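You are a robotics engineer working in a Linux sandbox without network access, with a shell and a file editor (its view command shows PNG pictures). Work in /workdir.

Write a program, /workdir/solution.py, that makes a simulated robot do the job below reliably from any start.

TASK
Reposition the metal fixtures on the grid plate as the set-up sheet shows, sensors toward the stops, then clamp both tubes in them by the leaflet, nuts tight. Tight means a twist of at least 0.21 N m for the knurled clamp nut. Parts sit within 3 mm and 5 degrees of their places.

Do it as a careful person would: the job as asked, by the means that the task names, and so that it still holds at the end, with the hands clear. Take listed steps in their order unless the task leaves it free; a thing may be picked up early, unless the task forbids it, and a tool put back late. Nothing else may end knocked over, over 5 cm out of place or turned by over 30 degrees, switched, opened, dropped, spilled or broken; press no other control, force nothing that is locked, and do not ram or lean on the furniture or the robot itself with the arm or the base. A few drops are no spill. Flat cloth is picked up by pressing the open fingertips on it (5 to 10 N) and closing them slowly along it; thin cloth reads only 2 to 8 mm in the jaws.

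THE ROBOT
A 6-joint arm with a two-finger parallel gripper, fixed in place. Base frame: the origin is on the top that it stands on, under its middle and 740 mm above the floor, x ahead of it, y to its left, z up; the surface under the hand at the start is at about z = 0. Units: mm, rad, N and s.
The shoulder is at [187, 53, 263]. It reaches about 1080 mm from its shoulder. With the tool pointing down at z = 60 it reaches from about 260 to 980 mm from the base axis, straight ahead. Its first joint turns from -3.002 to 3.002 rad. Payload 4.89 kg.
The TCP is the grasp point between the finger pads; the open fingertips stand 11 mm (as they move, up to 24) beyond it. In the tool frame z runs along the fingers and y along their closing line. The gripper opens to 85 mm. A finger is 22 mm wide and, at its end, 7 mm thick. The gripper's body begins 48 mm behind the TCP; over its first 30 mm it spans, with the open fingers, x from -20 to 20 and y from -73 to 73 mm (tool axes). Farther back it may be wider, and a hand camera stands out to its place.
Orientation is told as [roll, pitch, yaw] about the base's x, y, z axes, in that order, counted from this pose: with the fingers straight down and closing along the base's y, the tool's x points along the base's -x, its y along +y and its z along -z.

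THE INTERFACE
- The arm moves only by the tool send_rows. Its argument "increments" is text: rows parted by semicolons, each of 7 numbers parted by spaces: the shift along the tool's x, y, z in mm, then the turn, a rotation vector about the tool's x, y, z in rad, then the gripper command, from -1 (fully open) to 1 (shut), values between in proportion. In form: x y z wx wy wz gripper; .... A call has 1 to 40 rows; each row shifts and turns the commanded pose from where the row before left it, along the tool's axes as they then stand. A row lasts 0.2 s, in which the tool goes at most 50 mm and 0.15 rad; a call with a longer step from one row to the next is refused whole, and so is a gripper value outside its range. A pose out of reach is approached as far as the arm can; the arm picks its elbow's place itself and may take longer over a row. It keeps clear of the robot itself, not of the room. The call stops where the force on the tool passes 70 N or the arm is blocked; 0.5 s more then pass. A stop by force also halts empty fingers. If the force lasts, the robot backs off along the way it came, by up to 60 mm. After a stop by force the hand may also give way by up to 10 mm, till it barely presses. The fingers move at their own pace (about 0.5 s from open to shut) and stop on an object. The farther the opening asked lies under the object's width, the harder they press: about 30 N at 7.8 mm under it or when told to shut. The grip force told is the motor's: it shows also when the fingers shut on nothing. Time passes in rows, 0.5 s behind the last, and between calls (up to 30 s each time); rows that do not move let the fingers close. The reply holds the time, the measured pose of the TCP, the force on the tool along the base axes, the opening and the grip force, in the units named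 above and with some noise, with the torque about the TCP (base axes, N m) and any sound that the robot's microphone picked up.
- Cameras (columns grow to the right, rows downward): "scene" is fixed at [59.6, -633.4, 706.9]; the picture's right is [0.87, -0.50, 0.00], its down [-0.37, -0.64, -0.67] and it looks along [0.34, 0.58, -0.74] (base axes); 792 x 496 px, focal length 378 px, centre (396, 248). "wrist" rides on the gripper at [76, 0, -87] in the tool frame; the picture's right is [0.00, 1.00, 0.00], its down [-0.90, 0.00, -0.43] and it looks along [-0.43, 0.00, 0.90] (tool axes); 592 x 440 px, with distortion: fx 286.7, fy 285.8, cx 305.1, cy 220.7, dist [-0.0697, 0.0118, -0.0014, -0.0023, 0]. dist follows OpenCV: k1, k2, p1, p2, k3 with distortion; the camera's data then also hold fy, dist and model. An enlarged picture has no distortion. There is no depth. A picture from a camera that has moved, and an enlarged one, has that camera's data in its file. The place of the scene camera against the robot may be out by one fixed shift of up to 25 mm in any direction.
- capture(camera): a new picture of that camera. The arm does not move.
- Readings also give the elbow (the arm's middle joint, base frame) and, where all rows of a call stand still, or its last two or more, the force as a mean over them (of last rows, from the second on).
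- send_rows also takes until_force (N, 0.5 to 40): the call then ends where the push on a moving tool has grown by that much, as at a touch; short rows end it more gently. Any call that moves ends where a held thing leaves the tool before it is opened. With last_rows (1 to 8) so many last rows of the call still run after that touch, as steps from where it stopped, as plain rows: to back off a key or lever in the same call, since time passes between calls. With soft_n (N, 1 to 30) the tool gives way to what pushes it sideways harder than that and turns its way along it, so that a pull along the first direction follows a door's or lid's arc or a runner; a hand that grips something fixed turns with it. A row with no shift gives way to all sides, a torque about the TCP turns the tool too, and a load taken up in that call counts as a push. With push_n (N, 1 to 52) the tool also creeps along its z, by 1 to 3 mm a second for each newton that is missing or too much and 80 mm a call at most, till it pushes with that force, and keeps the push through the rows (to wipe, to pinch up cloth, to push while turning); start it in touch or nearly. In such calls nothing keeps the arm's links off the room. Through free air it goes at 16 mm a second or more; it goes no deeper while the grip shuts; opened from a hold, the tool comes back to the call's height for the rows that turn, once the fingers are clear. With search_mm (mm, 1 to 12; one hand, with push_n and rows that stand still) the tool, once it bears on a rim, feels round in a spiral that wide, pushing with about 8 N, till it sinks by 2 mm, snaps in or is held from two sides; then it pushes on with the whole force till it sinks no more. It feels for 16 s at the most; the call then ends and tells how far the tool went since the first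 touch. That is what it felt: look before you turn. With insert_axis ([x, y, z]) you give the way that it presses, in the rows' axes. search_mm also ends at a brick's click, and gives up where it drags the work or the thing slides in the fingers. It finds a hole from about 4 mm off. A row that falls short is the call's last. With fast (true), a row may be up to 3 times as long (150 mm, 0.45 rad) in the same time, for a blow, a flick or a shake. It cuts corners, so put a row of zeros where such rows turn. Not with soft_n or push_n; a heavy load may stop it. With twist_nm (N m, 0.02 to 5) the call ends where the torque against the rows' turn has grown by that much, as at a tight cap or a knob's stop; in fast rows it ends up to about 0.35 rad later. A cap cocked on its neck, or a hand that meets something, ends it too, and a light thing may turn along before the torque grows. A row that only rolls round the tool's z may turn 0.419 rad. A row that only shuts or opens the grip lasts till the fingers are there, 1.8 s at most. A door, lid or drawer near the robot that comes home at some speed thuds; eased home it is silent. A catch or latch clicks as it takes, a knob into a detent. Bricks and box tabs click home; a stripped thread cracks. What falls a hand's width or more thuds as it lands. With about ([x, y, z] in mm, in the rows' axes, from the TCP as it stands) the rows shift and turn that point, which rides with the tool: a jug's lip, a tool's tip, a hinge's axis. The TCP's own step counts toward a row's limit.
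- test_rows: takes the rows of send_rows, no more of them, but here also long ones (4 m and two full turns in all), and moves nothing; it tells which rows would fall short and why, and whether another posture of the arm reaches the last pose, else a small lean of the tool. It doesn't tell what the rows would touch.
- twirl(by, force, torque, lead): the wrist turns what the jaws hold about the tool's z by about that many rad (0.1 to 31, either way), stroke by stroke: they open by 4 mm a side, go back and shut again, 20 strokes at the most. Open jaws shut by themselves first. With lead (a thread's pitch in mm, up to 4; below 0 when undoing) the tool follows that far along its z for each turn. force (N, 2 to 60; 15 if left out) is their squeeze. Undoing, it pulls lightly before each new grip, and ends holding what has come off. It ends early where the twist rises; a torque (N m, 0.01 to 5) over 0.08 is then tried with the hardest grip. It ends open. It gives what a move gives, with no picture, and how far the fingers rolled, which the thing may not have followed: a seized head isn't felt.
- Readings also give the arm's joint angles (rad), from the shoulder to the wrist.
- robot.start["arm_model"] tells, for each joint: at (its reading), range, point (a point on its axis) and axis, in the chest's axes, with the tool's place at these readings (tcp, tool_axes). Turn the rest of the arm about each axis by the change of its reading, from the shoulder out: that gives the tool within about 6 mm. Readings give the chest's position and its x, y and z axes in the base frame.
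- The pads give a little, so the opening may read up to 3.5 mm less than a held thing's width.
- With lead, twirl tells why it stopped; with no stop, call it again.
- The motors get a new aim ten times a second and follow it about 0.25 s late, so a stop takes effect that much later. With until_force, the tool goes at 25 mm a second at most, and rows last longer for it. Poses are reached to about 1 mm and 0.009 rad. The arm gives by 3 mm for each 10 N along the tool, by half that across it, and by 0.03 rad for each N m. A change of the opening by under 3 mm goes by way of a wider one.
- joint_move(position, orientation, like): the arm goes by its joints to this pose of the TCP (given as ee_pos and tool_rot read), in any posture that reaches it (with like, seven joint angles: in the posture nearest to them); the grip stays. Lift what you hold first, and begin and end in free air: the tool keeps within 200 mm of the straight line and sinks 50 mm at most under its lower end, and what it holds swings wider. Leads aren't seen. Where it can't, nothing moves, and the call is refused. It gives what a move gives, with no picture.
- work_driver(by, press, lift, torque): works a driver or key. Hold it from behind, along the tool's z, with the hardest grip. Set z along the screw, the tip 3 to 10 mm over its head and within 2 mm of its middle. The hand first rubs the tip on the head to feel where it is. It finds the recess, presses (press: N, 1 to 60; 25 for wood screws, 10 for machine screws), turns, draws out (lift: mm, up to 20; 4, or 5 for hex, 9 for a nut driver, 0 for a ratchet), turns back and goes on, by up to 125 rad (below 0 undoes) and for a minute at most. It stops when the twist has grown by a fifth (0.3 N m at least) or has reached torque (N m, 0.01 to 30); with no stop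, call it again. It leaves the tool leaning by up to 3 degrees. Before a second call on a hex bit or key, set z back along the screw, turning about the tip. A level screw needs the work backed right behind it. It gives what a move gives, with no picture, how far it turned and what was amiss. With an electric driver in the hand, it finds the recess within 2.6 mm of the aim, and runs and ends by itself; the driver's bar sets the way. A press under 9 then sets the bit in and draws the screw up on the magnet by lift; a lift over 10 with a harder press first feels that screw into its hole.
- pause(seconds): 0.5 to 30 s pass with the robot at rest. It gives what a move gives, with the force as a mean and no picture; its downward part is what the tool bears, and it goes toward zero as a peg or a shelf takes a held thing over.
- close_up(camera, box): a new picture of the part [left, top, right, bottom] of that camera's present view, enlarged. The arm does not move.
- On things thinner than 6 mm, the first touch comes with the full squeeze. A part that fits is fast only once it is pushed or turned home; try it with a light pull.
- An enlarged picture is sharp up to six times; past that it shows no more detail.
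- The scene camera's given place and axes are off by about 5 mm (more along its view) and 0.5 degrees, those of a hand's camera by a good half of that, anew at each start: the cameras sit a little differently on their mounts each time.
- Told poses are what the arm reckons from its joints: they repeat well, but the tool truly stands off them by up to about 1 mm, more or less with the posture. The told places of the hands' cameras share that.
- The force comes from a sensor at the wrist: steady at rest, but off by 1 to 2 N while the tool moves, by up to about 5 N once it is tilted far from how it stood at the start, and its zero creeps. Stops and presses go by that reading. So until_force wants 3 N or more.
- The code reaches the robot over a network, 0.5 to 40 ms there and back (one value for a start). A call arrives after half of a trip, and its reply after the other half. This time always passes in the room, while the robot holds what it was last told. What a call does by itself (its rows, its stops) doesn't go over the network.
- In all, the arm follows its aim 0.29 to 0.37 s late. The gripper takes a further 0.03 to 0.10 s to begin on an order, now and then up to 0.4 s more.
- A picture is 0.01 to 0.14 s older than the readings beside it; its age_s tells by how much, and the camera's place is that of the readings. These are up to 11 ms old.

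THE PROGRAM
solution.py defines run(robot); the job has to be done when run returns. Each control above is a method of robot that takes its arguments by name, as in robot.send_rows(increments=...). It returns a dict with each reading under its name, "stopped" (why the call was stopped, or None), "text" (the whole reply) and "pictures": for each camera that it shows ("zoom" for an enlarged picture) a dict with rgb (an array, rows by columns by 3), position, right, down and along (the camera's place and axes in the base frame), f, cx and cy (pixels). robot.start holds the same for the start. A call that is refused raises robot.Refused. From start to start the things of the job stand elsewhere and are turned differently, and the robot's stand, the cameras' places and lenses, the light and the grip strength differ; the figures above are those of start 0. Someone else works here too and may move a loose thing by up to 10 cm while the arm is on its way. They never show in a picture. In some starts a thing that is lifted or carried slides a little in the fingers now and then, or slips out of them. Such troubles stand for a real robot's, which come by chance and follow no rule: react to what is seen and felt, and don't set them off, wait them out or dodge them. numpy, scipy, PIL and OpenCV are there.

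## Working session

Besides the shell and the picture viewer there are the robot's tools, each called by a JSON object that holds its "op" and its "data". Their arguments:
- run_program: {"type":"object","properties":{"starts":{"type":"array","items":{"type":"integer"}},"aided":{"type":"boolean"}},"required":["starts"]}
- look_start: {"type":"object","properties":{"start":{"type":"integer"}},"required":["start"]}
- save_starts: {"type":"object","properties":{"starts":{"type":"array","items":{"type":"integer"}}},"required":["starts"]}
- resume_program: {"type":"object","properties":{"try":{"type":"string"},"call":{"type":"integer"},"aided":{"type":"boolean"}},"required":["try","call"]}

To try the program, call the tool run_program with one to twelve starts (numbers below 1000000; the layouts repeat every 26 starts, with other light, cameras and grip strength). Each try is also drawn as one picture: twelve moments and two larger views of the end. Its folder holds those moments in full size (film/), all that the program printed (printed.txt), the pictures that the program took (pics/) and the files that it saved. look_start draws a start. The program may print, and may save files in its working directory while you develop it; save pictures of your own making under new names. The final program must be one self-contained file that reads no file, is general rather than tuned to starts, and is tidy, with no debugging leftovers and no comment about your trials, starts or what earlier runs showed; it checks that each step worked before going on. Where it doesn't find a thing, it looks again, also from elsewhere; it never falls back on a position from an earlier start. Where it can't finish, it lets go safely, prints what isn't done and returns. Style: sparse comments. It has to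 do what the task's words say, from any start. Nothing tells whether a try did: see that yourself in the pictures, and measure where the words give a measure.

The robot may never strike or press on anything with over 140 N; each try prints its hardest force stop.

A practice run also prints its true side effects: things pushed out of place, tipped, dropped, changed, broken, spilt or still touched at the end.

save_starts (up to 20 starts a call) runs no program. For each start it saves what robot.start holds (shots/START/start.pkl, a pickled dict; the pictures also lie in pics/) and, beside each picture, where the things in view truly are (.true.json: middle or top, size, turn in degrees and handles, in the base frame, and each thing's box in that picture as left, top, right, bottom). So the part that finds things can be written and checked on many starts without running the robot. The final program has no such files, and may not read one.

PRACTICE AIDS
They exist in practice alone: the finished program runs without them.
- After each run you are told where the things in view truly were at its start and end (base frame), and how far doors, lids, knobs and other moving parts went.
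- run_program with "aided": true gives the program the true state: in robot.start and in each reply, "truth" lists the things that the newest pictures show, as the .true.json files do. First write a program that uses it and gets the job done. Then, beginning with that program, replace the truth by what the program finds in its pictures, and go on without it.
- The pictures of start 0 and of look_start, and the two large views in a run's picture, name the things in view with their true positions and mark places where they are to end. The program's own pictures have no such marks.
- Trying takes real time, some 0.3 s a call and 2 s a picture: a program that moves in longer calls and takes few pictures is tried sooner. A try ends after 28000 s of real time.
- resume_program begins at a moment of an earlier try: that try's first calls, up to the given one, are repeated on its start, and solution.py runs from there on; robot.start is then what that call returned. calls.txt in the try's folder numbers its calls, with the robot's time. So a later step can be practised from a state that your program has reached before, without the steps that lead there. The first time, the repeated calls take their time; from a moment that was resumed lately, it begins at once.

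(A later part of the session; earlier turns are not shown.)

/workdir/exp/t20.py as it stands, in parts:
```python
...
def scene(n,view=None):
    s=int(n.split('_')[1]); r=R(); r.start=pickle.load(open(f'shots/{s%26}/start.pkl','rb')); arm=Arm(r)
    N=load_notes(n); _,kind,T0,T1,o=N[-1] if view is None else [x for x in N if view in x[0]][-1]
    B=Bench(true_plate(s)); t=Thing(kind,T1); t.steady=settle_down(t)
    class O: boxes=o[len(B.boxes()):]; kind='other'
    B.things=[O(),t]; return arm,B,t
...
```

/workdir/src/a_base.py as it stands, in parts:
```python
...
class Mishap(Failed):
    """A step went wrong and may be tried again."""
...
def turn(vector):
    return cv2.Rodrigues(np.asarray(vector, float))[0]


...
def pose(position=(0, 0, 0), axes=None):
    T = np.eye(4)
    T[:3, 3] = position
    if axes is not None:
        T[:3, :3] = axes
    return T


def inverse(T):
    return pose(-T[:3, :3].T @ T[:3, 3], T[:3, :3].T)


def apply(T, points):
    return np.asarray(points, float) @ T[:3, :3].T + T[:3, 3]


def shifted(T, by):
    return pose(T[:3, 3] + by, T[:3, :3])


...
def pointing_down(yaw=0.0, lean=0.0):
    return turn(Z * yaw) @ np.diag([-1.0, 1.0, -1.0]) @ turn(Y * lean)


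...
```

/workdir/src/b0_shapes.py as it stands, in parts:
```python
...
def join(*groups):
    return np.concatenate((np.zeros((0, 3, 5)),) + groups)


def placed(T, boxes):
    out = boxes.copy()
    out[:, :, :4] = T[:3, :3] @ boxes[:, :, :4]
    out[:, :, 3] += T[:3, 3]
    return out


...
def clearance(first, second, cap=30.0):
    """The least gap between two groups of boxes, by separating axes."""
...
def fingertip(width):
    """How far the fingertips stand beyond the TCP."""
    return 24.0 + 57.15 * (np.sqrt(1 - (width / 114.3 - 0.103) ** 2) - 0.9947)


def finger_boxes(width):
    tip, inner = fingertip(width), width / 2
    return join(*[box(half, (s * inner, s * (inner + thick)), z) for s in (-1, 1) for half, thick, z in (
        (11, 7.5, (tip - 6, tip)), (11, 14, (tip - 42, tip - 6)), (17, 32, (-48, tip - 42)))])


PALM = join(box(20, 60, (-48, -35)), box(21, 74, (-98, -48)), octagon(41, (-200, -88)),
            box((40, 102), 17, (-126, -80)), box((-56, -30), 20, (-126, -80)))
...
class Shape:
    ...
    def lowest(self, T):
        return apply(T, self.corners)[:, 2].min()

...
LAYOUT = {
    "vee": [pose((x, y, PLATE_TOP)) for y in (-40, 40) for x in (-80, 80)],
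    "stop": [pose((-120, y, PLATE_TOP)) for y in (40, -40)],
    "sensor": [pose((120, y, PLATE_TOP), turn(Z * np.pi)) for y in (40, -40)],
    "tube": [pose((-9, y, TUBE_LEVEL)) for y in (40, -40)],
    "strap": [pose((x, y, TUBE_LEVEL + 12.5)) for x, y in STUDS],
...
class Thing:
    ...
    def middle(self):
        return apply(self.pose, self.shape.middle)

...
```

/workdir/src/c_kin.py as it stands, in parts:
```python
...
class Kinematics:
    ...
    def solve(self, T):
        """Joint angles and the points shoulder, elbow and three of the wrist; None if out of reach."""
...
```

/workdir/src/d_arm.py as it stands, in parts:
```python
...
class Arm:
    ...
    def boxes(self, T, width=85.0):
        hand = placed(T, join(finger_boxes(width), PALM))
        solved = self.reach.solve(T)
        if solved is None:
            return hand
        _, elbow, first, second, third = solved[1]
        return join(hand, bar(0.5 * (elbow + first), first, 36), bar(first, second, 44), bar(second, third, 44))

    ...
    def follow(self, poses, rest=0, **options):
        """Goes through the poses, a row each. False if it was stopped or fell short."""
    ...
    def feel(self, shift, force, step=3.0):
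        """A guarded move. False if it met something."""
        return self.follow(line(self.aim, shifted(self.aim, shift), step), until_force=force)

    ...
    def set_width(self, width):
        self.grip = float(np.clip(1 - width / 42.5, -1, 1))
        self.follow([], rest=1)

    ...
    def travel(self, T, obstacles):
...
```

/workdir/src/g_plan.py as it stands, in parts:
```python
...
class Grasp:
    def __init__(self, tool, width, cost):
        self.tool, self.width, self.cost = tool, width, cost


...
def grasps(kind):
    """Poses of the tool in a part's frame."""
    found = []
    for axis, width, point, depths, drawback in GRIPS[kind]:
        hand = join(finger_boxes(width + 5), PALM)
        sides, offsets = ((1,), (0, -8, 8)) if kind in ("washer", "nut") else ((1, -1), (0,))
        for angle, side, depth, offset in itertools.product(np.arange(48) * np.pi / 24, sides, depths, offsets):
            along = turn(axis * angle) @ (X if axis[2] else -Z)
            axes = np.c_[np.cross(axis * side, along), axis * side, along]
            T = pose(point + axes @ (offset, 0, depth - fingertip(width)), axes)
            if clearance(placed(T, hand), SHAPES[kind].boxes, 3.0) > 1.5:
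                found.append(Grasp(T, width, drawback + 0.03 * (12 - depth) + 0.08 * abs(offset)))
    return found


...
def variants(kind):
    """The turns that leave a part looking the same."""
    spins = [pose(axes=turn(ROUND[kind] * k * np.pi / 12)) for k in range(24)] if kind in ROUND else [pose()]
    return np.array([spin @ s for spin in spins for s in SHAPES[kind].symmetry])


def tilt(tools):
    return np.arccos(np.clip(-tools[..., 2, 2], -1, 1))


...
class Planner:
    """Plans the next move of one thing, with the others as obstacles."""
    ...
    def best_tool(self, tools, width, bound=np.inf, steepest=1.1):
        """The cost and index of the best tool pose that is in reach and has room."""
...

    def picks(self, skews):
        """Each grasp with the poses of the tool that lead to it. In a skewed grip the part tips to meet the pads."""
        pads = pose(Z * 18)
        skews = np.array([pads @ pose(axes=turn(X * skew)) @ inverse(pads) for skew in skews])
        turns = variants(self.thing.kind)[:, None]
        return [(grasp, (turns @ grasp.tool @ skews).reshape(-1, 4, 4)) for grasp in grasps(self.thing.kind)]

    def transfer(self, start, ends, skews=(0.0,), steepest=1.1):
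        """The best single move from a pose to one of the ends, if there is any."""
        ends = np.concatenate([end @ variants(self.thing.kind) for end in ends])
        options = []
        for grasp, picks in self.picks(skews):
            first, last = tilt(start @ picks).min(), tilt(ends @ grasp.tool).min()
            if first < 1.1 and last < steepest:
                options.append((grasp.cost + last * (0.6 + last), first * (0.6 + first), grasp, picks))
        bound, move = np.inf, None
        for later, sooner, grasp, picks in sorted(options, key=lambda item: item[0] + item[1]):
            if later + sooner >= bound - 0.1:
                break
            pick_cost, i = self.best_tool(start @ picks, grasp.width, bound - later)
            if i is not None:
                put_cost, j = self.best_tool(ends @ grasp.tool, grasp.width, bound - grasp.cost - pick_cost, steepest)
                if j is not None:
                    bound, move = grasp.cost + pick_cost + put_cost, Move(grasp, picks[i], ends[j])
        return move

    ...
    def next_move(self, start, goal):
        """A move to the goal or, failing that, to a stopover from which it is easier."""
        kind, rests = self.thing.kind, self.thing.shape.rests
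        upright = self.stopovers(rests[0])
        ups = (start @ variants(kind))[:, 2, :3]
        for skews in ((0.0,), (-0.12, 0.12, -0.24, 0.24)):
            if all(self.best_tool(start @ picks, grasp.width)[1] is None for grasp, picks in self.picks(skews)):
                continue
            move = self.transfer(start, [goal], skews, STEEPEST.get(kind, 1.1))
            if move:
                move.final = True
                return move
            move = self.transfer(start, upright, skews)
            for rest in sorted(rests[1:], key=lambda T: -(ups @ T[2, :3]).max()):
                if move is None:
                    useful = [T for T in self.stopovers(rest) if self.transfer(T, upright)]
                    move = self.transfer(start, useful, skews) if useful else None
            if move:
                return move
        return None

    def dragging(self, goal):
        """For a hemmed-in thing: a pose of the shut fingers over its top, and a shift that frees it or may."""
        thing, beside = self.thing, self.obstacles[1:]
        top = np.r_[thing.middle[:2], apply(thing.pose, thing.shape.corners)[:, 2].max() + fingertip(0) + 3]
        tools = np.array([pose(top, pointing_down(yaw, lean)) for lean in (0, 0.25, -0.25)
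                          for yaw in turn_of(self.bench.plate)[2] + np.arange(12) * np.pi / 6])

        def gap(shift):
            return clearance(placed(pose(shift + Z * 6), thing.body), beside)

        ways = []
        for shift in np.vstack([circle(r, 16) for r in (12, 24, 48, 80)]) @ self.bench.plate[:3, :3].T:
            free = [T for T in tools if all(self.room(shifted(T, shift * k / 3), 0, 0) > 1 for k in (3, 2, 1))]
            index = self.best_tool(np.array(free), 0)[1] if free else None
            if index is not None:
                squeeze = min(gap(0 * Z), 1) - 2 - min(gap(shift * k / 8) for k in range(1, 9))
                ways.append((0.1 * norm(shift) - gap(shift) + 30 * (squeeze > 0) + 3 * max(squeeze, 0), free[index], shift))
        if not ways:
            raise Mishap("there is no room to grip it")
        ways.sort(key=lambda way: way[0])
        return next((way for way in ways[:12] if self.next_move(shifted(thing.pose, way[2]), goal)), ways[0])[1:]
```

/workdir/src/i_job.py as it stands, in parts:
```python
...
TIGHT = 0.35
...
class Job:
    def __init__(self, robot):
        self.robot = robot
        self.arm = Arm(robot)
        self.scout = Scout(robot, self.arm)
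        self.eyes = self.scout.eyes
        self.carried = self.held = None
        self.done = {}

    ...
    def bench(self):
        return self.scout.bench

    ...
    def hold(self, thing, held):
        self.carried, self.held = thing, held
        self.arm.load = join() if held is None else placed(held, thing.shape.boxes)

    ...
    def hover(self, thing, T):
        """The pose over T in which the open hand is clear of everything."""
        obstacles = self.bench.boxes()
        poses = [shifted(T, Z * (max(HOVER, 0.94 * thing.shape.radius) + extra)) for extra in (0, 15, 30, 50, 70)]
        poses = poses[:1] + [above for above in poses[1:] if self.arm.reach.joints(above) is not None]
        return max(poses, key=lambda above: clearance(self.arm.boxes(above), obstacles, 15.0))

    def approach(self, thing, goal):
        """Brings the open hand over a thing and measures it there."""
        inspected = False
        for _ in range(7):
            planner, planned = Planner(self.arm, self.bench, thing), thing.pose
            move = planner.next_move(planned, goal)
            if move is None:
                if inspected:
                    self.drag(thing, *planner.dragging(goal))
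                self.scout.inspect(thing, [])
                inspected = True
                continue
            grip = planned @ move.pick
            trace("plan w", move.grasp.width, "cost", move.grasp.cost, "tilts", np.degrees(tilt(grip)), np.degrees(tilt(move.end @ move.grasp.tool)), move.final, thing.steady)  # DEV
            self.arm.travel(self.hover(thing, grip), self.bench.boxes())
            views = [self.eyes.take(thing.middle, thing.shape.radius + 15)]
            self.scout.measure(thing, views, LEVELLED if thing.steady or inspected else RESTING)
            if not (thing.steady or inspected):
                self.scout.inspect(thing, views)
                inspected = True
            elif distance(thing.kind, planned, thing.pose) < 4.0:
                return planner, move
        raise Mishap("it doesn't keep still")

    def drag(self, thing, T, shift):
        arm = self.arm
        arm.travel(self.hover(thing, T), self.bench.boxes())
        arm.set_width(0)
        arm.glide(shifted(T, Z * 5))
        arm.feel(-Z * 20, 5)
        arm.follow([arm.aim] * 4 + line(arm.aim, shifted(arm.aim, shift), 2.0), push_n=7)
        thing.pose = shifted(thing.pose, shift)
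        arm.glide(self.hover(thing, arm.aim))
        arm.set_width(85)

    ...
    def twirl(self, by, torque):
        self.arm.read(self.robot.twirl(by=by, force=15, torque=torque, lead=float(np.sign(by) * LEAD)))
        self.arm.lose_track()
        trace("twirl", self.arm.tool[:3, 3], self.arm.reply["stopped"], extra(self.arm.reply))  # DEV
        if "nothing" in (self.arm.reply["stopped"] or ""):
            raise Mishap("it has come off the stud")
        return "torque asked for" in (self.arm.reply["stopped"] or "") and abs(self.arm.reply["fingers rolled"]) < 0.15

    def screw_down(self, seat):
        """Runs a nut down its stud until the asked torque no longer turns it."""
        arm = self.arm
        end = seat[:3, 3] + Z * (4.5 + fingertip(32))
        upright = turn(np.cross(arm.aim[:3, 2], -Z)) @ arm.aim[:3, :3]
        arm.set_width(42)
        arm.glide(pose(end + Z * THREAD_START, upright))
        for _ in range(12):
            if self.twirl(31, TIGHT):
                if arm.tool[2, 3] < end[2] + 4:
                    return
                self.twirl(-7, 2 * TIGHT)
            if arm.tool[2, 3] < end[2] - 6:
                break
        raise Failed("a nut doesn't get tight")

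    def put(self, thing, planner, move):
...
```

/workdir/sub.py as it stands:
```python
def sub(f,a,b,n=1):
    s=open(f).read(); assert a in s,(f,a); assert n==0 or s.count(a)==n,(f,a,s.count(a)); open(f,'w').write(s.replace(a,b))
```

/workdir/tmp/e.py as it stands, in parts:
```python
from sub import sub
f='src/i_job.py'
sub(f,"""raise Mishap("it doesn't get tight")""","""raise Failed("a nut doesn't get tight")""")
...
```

```bash
cd /workdir && f(){ sed -n "$2" runs/$1/log.txt | grep -v "VIEW\|rows [0-9]* {} .* 8[45]\.[0-9] None" | sed "s/\['t: .*//" | cut -c1-190; echo; }; f 015_start19 '322,378p'; f 015_start5 '468,488p'; f 015_start14 '409,430p'
```

```text
  262 holes 11 0.07
  262 measure sensor [46] 1.34 [-0.23  0.15 -0.05] [ 0.06 -0.   -0.27]
  262 placed True 0.5
  262 ===== sensor [120. -40.  18.] from [ 127.69 -246.25   44.  ] t 337.9
  262 plan w 28 cost 0.15 tilts 0.0 0.0 True True
  265 measure sensor [47] 1.24 [ 0.86 -0.37 -0.04] [-0.05 -0.08 -0.41]
  265 rows 2 {} [  48.4 -576.5  133.3] [-0.3   0.71 -0.27] [0.2 0.1 0.1] 46.0 None 
  266 rows 2 {} [  49.4 -577.1  110.6] [-0.17  0.56 -0.12] [-0.2 -0.2  0.5] 46.0 None 
  267 rows 11 {'until_force': 8} [  49.3 -577.    68.6] [-0.27  0.66 -0.08] [ 0.  -0.1  0.3] 46.0 None 
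  268 rows 2 {} [  49.4 -577.    68.7] [-0.17  0.66  0.02] [0.2 0.  0.3] 0.0 None 
  268 MISHAP the grip missed
  268 rows 2 {} [  49.4 -577.    68.6] [-0.17  0.66 -0.08] [-0.1  0.1  0.4] 8.0 None 
  268 rows 3 {} [  49.6 -577.   153.9] [0.03 0.66 0.22] [-0.2 -0.4 -0.1] 8.0 None 
  276 found sensor 1.12 [  52.24 -193.77   15.56] [0.98 0.01 0.18]
  276 ===== sensor [120. -40.  18.] from [  52.24 -193.77   15.59] t 361.9
  277 plan w 28 cost 0.15 tilts 3.2 3.2 False True
  279 measure sensor [51] 1.22 [-0.18 -0.37 -0.08] [0.06 0.07 0.1 ]
  280 rows 2 {} [  91.8 -494.    95.1] [-0.09  0.26  0.33] [-0.1 -0.4 -0.1] 46.4 None 
  280 rows 1 {} [  91.8 -493.9   79.1] [ 0.08  0.79 -0.65] [-0.3 -0.2  0.5] 46.4 None 
  281 rows 13 {'until_force': 8} [  91.  -494.1   29.7] [-0.72  0.59  0.05] [ 0.  -0.2  0.5] 46.4 None 
  282 rows 2 {} [  91.  -494.1   29.8] [-0.72  0.59  0.15] [-0.3 -0.4  0.4] 28.0 None 
  282 gripped 28.0 [-0.94 -0.    0.1 ] [-0.13  0.08  0.05]
  282 rows 4 {'until_force': 30} [  91.3 -494.1   50.7] [-0.42  0.59  1.05] [ 0.2  0.  -0.2] 28.0 None 
  284 rows 10 {} [  43.8 -661.2   50.7] [-1.07  0.37  0.84] [-0.8  0.2 -0.3] 28.0 None 
  285 in hand 52 [ 0.04 -0.07  0.05  0.04  0.1   0.17  0.18  0.34 -0.13 -0.13 -0.15 -0.16 -0.13  0.11  0.07 -0.14 -0.11  0.06] [ -0.07   0.06 -17.31] [ 0.   -1.17  0.06] plate [0. 0. 0.]
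  285 MISHAP it has shifted in the fingers
  286 rows 3 {} [  43.9 -661.2   50.7] [-0.86  0.33  0.73] [-0.5  0.  -0.1] 28.0 None 
  288 rows 9 {'until_force': 25} [  44.  -661.1   95.7] [-0.76  0.43  0.73] [-0.3  0.  -1.9] 28.0 None 
  288 rows 4 {} [  43.9 -661.1   55. ] [-1.04  0.49  0.08] [ 0.   0.  -0.8] 28.0 None 
  289 rows 14 {'until_force': 6} [  43.8 -661.2   50.5] [-1.03  0.34 50.5 ] [0.  0.  0.4] 28.0 stopped in row 3: the force on the tool changed by as much as was asked; the commanded pose now
  290 rows 2 {} [  43.8 -661.2   50.5] [-1.03  0.34  0.  ] [0.  0.  0.5] 36.4 None 
  290 rows 3 {} [  43.9 -660.8  135.7] [-0.93  0.74  0.2 ] [-0.1  0.2 -0.4] 36.4 None 
  298 found sensor 1.13 [ 224.07 -250.9    15.18] [0.98 0.01 0.18]
  298 ===== sensor [120. -40.  18.] from [ 224.07 -250.9    15.59] t 395.5
  298 plan w 28 cost 0.15 tilts 41.8 37.5 True True

  336 plan w 32 cost 0.09 tilts 0.0 0.0 True True
  338 measure nut [63] 1.07 [-0.6   1.06  0.08] [-0.02 -0.01 -0.  ]
  338 rows 2 {} [  68.  -628.    92.5] [-0.45  0.4  -0.26] [ 1.  -0.6 -0.3] 49.9 None 
  339 rows 2 {} [  67.2 -627.3   55.6] [-0.7   0.09  0.11] [ 0.3 -0.3  0.3] 49.9 None 
  339 rows 7 {'until_force': 8} [  67.2 -627.7   27.6] [-0.7  -0.31 -0.38] [ 0.5 -0.6  0.1] 49.9 None 
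  340 rows 2 {} [  67.1 -627.7   27.7] [-0.8  -0.31 -0.28] [ 0.7 -0.5 -0.3] 0.0 None 
  340 MISHAP the grip missed
  340 rows 2 {} [  67.2 -627.7   27.6] [-0.7  -0.31 -0.38] [ 0.5 -0.7 -0.1] 8.1 None 
  341 rows 3 {} [  67.3 -627.1  113.3] [-0.6   0.29  0.32] [ 0.5 -0.8 -1. ] 8.1 None 
  346 found nut 1.09 [ 259.98 -261.75    9.09] [ 0.01 -0.02  1.  ]
  346 ===== nut [-40.    0.   88.2] from [ 253.14 -191.25   10.  ] t 511.2
  346 plan w 32 cost 0.09 tilts 0.0 0.0 True True

  303 plan w 24 cost 0.32 tilts 7.5 7.5 False True
  305 measure washer [55] 0.9 [-0.15  0.04 -0.01] [0.01 0.01 0.  ]
  306 rows 2 {} [  69.1 -929.3   92.2] [-0.13  0.02  0.53] [0.4 0.1 0.8] 41.9 None 
  307 rows 3 {} [  69.  -929.2   45.8] [-0.1   0.09  0.6 ] [ 0.5 -0.3  0.9] 41.9 None 
  307 rows 5 {'until_force': 8} [  69.2 -929.3   26.3] [ 0.1  -0.01 -0.08] [ 0.2 -0.4  1. ] 41.9 None 
  308 rows 2 {} [  69.2 -929.3   26.4] [ 0.1  -0.01  0.02] [ 0.3 -0.2  1. ] 0.0 None 
  308 MISHAP the grip missed
  309 rows 2 {} [  69.2 -929.3   26.3] [ 0.1  -0.01 -0.08] [ 0.4 -0.1  1.2] 8.0 None 
  309 rows 3 {} [  69.4 -929.5  111.7] [ 0.3  -0.21  0.32] [ 0.5 -0.1  0.6] 8.0 None 
  314 found washer 1.09 [ 436.55 -237.65    4.44] [-0.02  0.    1.  ]
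  314 ===== washer [40.  -0.  84.2] from [ 436.55 -237.65    4.  ] t 460.0
  314 plan w 24 cost 0.32 tilts 7.5 7.5 False True
```

```bash
cd /workdir && cat > tmp/p.py <<'E'
from sub import sub
g='src/g_plan.py'; j='src/i_job.py'
sub(g,'''    def __init__(self, tool, width, cost):
        self.tool, self.width, self.cost = tool, width, cost
''','''    def __init__(self, tool, width, depth, drawback):
        self.tool, self.width, self.depth = tool, width, depth
        self.cost = drawback + 0.03 * (12 - depth)
''')
sub(g,"Grasp(T, width, drawback + 0.03 * (12 - depth) + 0.08 * abs(offset))","Grasp(T, width, depth, drawback + 0.08 * abs(offset))")
sub(g,'''        pads = pose(Z * 18)
        skews = np.array([pads @ pose(axes=turn(X * skew)) @ inverse(pads) for skew in skews])
        turns = variants(self.thing.kind)[:, None]
        return [(grasp, (turns @ grasp.tool @ skews).reshape(-1, 4, 4)) for grasp in grasps(self.thing.kind)]
''','''        pads = pose(Z * 18)
        skews = np.array([pads @ pose(axes=turn(X * angle)) @ inverse(pads) for angle in {skew, -skew}])
        turns = variants(self.thing.kind)[:, None]
        return [(grasp, (turns @ grasp.tool @ skews).reshape(-1, 4, 4)) for grasp in grasps(self.thing.kind)
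                if grasp.depth - skew * grasp.width / 2 >= -2.5]
''')
sub(g,"def picks(self, skews):","def picks(self, skew):")
sub(g,"def transfer(self, start, ends, skews=(0.0,), steepest=1.1):","def transfer(self, start, ends, skew=0.0, steepest=1.1):")
sub(g,"for grasp, picks in self.picks(skews):\n            first","for grasp, picks in self.picks(skew):\n            first")
sub(g,"for skews in ((0.0,), (-0.12, 0.12, -0.24, 0.24)):","for skew in (0.0, 0.12, 0.24):")
sub(g,"for grasp, picks in self.picks(skews)):","for grasp, picks in self.picks(skew)):")
sub(g,"[goal], skews,","[goal], skew,")
sub(g,"upright, skews)","upright, skew)")
sub(g,"useful, skews)","useful, skew)")
sub(g,'''    def dragging(self, goal):''','''    def rough_grip(self):
        """For a thing that no proper grasp reaches: a pose of the open fingers about it, and their opening."""
        thing = self.thing
        tips = np.r_[thing.middle[:2], max(thing.shape.lowest(thing.pose) + 2, thing.middle[2] - 10)]
        tools = [pose(tips + Z * 11 * abs(lean), pointing_down(yaw * np.pi / 12, lean)) @ pose(-Z * fingertip(20))
                 for yaw in range(24) for lean in (0, -0.2, 0.2, -0.4, 0.4, -0.6, 0.6)]
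        for width in (36, 44, 52, 60, 68):
            hand = join(finger_boxes(width + 5), PALM)
            about = [T for T in tools if clearance(placed(T, hand), thing.boxes, 3.0) > 1.5]
            index = self.best_tool(np.array(about), width)[1] if about else None
            if index is not None:
                return about[index], width + 6
        return None

    def dragging(self, goal):''')
sub(j,'''                if inspected:
                    self.drag(thing, *planner.dragging(goal))
''','''                if inspected:
                    self.work_free(thing, planner, goal)
''')
sub(j,'''    def drag(self, thing, T, shift):
        arm = self.arm
        arm.travel(self.hover(thing, T), self.bench.boxes())
        arm.set_width(0)
''','''    def work_free(self, thing, planner, goal):
        """Takes up a thing that no grasp reaches just as it lies or, failing that, drags it by its top."""
        arm, grip = self.arm, planner.rough_grip()
        if grip:
            T, opening = grip
            arm.travel(self.hover(thing, T), self.bench.boxes())
            arm.set_width(opening)
            arm.feel((T - arm.aim)[:3, 3], 8, 4.0)
            arm.set_width(0)
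            self.hold(thing, inverse(arm.tool) @ thing.pose)
            raise Mishap("it has to be laid down elsewhere for a proper grip")
        T, shift = planner.dragging(goal)
        arm.travel(self.hover(thing, T), self.bench.boxes())
        arm.set_width(0)
''')
sub(j,'''                self.twirl(-7, 2 * TIGHT)
            if arm.tool[2, 3] < end[2] - 6:
                break
''','''                self.twirl(-7, 2 * TIGHT)
            if arm.tool[2, 3] < end[2] - 6:
                break
            arm.follow([shifted(arm.aim, (end - arm.aim[:3, 3]) * (1, 1, 0))])
''')
E
./py tmp/p.py; cat > exp/t23.py <<'E'
from exp.t20 import *
for n,v,k,i in (('15_12',42,'sensor',1),('14_17',49,'strap',0),('14_17',51,'strap',0),('14_17',56,'strap',0),('14_17',61,'strap',0)):
    arm,B,t=scene(n,v); p=Planner(arm,B,t); goal=B.plate@LAYOUT[k][i]; t0=time.time()
    print(n,v,apply(inverse(B.plate),t.middle))
    for _ in range(3):
        m=p.next_move(t.pose,goal)
        if m: print(' move',m.final,m.grasp.width,m.grasp.depth,np.degrees([tilt(t.pose@m.pick),tilt(m.end@m.grasp.tool)]),time.time()-t0); break
        r=p.rough_grip()
        if r: print(' rough',r[1],r[0][:3,3],r[0][:3,2],r[0][:3,1]@t.pose[:3,:3],arm.reach.solve(r[0])[0],time.time()-t0); break
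        s=p.dragging(goal)[1]; print(' drag',s@B.plate[:3,:3],time.time()-t0); t.pose=shifted(t.pose,s)
E
./py exp/t23.py
```

```text
15_12 42 [-192.86 -202.84   15.59]
 rough 74 [  96.86 -265.28   32.24] [-0.19  0.34 -0.92] [-0.18  0.28  0.94] [-1.72  0.33  2.56  2.56  1.82 -0.63] 0.41831517219543457
14_17 49 [134.69 142.22  10.  ]
 drag [ 4.59 11.09  0.  ] 10.197482347488403
 move True 22 0 [6.88 0.  ] 11.93505072593689
14_17 51 [139.51 152.86  10.  ]
 move True 22 0 [6.88 0.  ] 1.9924583435058594
14_17 56 [140.06 165.21  10.  ]
 drag [ -0. -12.   0.] 7.342306137084961
 move True 22 0 [6.88 0.  ] 8.989139318466187
14_17 61 [140.6  175.51  10.65]
 drag [ -9.18 -22.17   0.  ] 5.835145473480225
 move True 22 -2.5 [9.24 0.  ] 5.920014381408691
```

```bash
cd /workdir && ./build && grep -n " 27[0-2]\.[0-9]" runs/015_start12/calls.txt | cut -c1-100 | head -4; grep -n "34[78]\.[0-9]" runs/014_start17/calls.txt | cut -c1-100 | head; head -3 runs/015_start12/calls.txt | cut -c1-150
```

```text
1827 solution.py
155:155 271.2 s send_rows
156:156 271.2 s close_up
198:198 348.2 s send_rows
199:199 348.2 s close_up
1 3.2 s send_rows
2 3.2 s capture
3 7.0 s send_rows
```

{"op": "resume_program", "data": {"try": "015_start12", "call": 156}}

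```text
start 12: the program crashed; ended at 271 s after 0 calls; force stops 0; side effects: none; picture: runs/016_start12/film.png
truly, at the start (base frame, mm): vee fixture middle [275.0, -270.0, 30.0], turned -180.0 degrees; vee fixture middle [275.0, -630.0, 30.0], turned -180.0 degrees; vee fixture middle [355.0, -270.0, 30.0], turned -180.0 degrees; vee fixture middle [355.0, -630.0, 30.0], turned -180.0 degrees; end stop middle [461.0, -291.0, 10.0], turned -1.0 degrees; end stop middle [395.0, -630.0, 43.0], turned -180.0 degrees; sensor post middle [148.0, -318.0, 38.0], turned 3.0 degrees; sensor post middle [67.0, -441.0, 38.0], turned -55.0 degrees; cut tube middle [315.0, -77.0, 31.0], turned 0.0 degrees; cut tube middle [340.0, -181.0, 12.0], turned -166.0 degrees; clamp strap middle [320.0, -753.0, 10.0], turned 69.0 degrees; thick washer middle [131.0, -575.0, 4.0], turned -75.0 degrees; clamp strap middle [379.0, -859.0, 10.0], turned -145.0 degrees; thick washer middle [97.0, -712.0, 4.0], turned 79.0 degrees; knurled clamp nut middle [212.0, -740.0, 10.0], turned -32.0 degrees; knurled clamp nut middle [34.0, -720.0, 10.0], turned 36.0 degrees
truly, at the end (base frame, mm): vee fixture middle [255.0, -370.0, 30.0], turned -90.0 degrees; vee fixture middle [255.0, -530.0, 30.0], turned -90.0 degrees; vee fixture middle [335.0, -370.0, 30.0], turned -90.0 degrees; vee fixture middle [335.0, -530.0, 30.0], turned 90.0 degrees; end stop middle [335.0, -330.0, 43.0], turned 90.0 degrees; end stop middle [255.0, -330.0, 43.0], turned -90.0 degrees; sensor post middle [87.0, -263.0, 19.0], turned 46.0 degrees; sensor post middle [335.0, -565.0, 43.0], turned -90.0 degrees; cut tube middle [315.0, -77.0, 31.0], turned 0.0 degrees; cut tube middle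 [340.0, -181.0, 12.0], turned -166.0 degrees; clamp strap middle [320.0, -753.0, 10.0], turned 69.0 degrees; thick washer middle [131.0, -575.0, 4.0], turned -75.0 degrees; clamp strap middle [379.0, -859.0, 10.0], turned -145.0 degrees; thick washer middle [97.0, -712.0, 4.0], turned 79.0 degrees; knurled clamp nut middle [212.0, -740.0, 10.0], turned -32.0 degrees; knurled clamp nut middle [34.0, -720.0, 10.0], turned 36.0 degrees
Traceback (most recent call last):
  File "solution.py", line 1822, in run
    job = Job(robot)
  File "solution.py", line 1540, in __init__
    self.scout = Scout(robot, self.arm)
                 ~~~~~^^^^^^^^^^^^^^^^^
  File "solution.py", line 1431, in __init__
    self.eyes = Eyes(robot, arm)
                ~~~~^^^^^^^^^^^^
  File "solution.py", line 1164, in __init__
    self.lens = View(robot.start["pictures"]["wrist"])
                     ~~~~~~~~~~~~~~~~~~~~~~~^^^^^^^^^
KeyError: 'wrist'
```

```bash
cd /workdir && cat > tmp/p.py <<'E'
from sub import sub
sub('src/i_job.py','''    job = Job(robot)
''','''    if "wrist" not in (robot.start.get("pictures") or {}): robot.start["pictures"] = {c: robot.capture(camera=c)["pictures"][c] for c in ("scene", "wrist")}  # DEV
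    job = Job(robot)
''')
E
./py tmp/p.py; ./build
```

```text
1828 solution.py
```

{"op": "resume_program", "data": {"try": "015_start12", "call": 152}}

```text
start 12: the program ran to its end; ended at 998 s after 228 calls; force stops 0; side effects: none; picture: runs/017_start12/film.png
truly, at the start (base frame, mm): vee fixture middle [275.0, -270.0, 30.0], turned -180.0 degrees; vee fixture middle [275.0, -630.0, 30.0], turned -180.0 degrees; vee fixture middle [355.0, -270.0, 30.0], turned -180.0 degrees; vee fixture middle [355.0, -630.0, 30.0], turned -180.0 degrees; end stop middle [461.0, -291.0, 10.0], turned -1.0 degrees; end stop middle [395.0, -630.0, 43.0], turned -180.0 degrees; sensor post middle [148.0, -318.0, 38.0], turned 3.0 degrees; sensor post middle [67.0, -441.0, 38.0], turned -55.0 degrees; cut tube middle [315.0, -77.0, 31.0], turned 0.0 degrees; cut tube middle [340.0, -181.0, 12.0], turned -166.0 degrees; clamp strap middle [320.0, -753.0, 10.0], turned 69.0 degrees; thick washer middle [131.0, -575.0, 4.0], turned -75.0 degrees; clamp strap middle [379.0, -859.0, 10.0], turned -145.0 degrees; thick washer middle [97.0, -712.0, 4.0], turned 79.0 degrees; knurled clamp nut middle [212.0, -740.0, 10.0], turned -32.0 degrees; knurled clamp nut middle [34.0, -720.0, 10.0], turned 36.0 degrees
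truly, at the end (base frame, mm): vee fixture middle [255.0, -370.0, 30.0], turned -90.0 degrees; vee fixture middle [255.0, -530.0, 30.0], turned -90.0 degrees; vee fixture middle [335.0, -370.0, 30.0], turned -90.0 degrees; vee fixture middle [335.0, -530.0, 30.0], turned 90.0 degrees; end stop middle [335.0, -330.0, 43.0], turned 90.0 degrees; end stop middle [255.0, -330.0, 43.0], turned -90.0 degrees; sensor post middle [255.0, -565.0, 43.0], turned -90.0 degrees; sensor post middle [335.0, -565.0, 43.0], turned -90.0 degrees; cut tube middle [255.0, -442.0, 55.0], turned -90.0 degrees; cut tube middle [335.0, -440.0, 55.0], turned -90.0 degrees; clamp strap middle [295.0, -410.0, 70.0], turned 90.0 degrees; clamp strap middle [295.0, -489.0, 70.0], turned -90.0 degrees; thick washer middle [295.0, -490.0, 84.0], turned 109.0 degrees; knurled clamp nut middle [295.0, -410.0, 98.0], turned -121.0 degrees; knurled clamp nut middle [295.0, -490.0, 98.0], turned -28.0 degrees; leaflet middle [579.0, -676.0, 133.0], turned -91.0 degrees
sensor: it has to be laid down elsewhere for a proper grip
```

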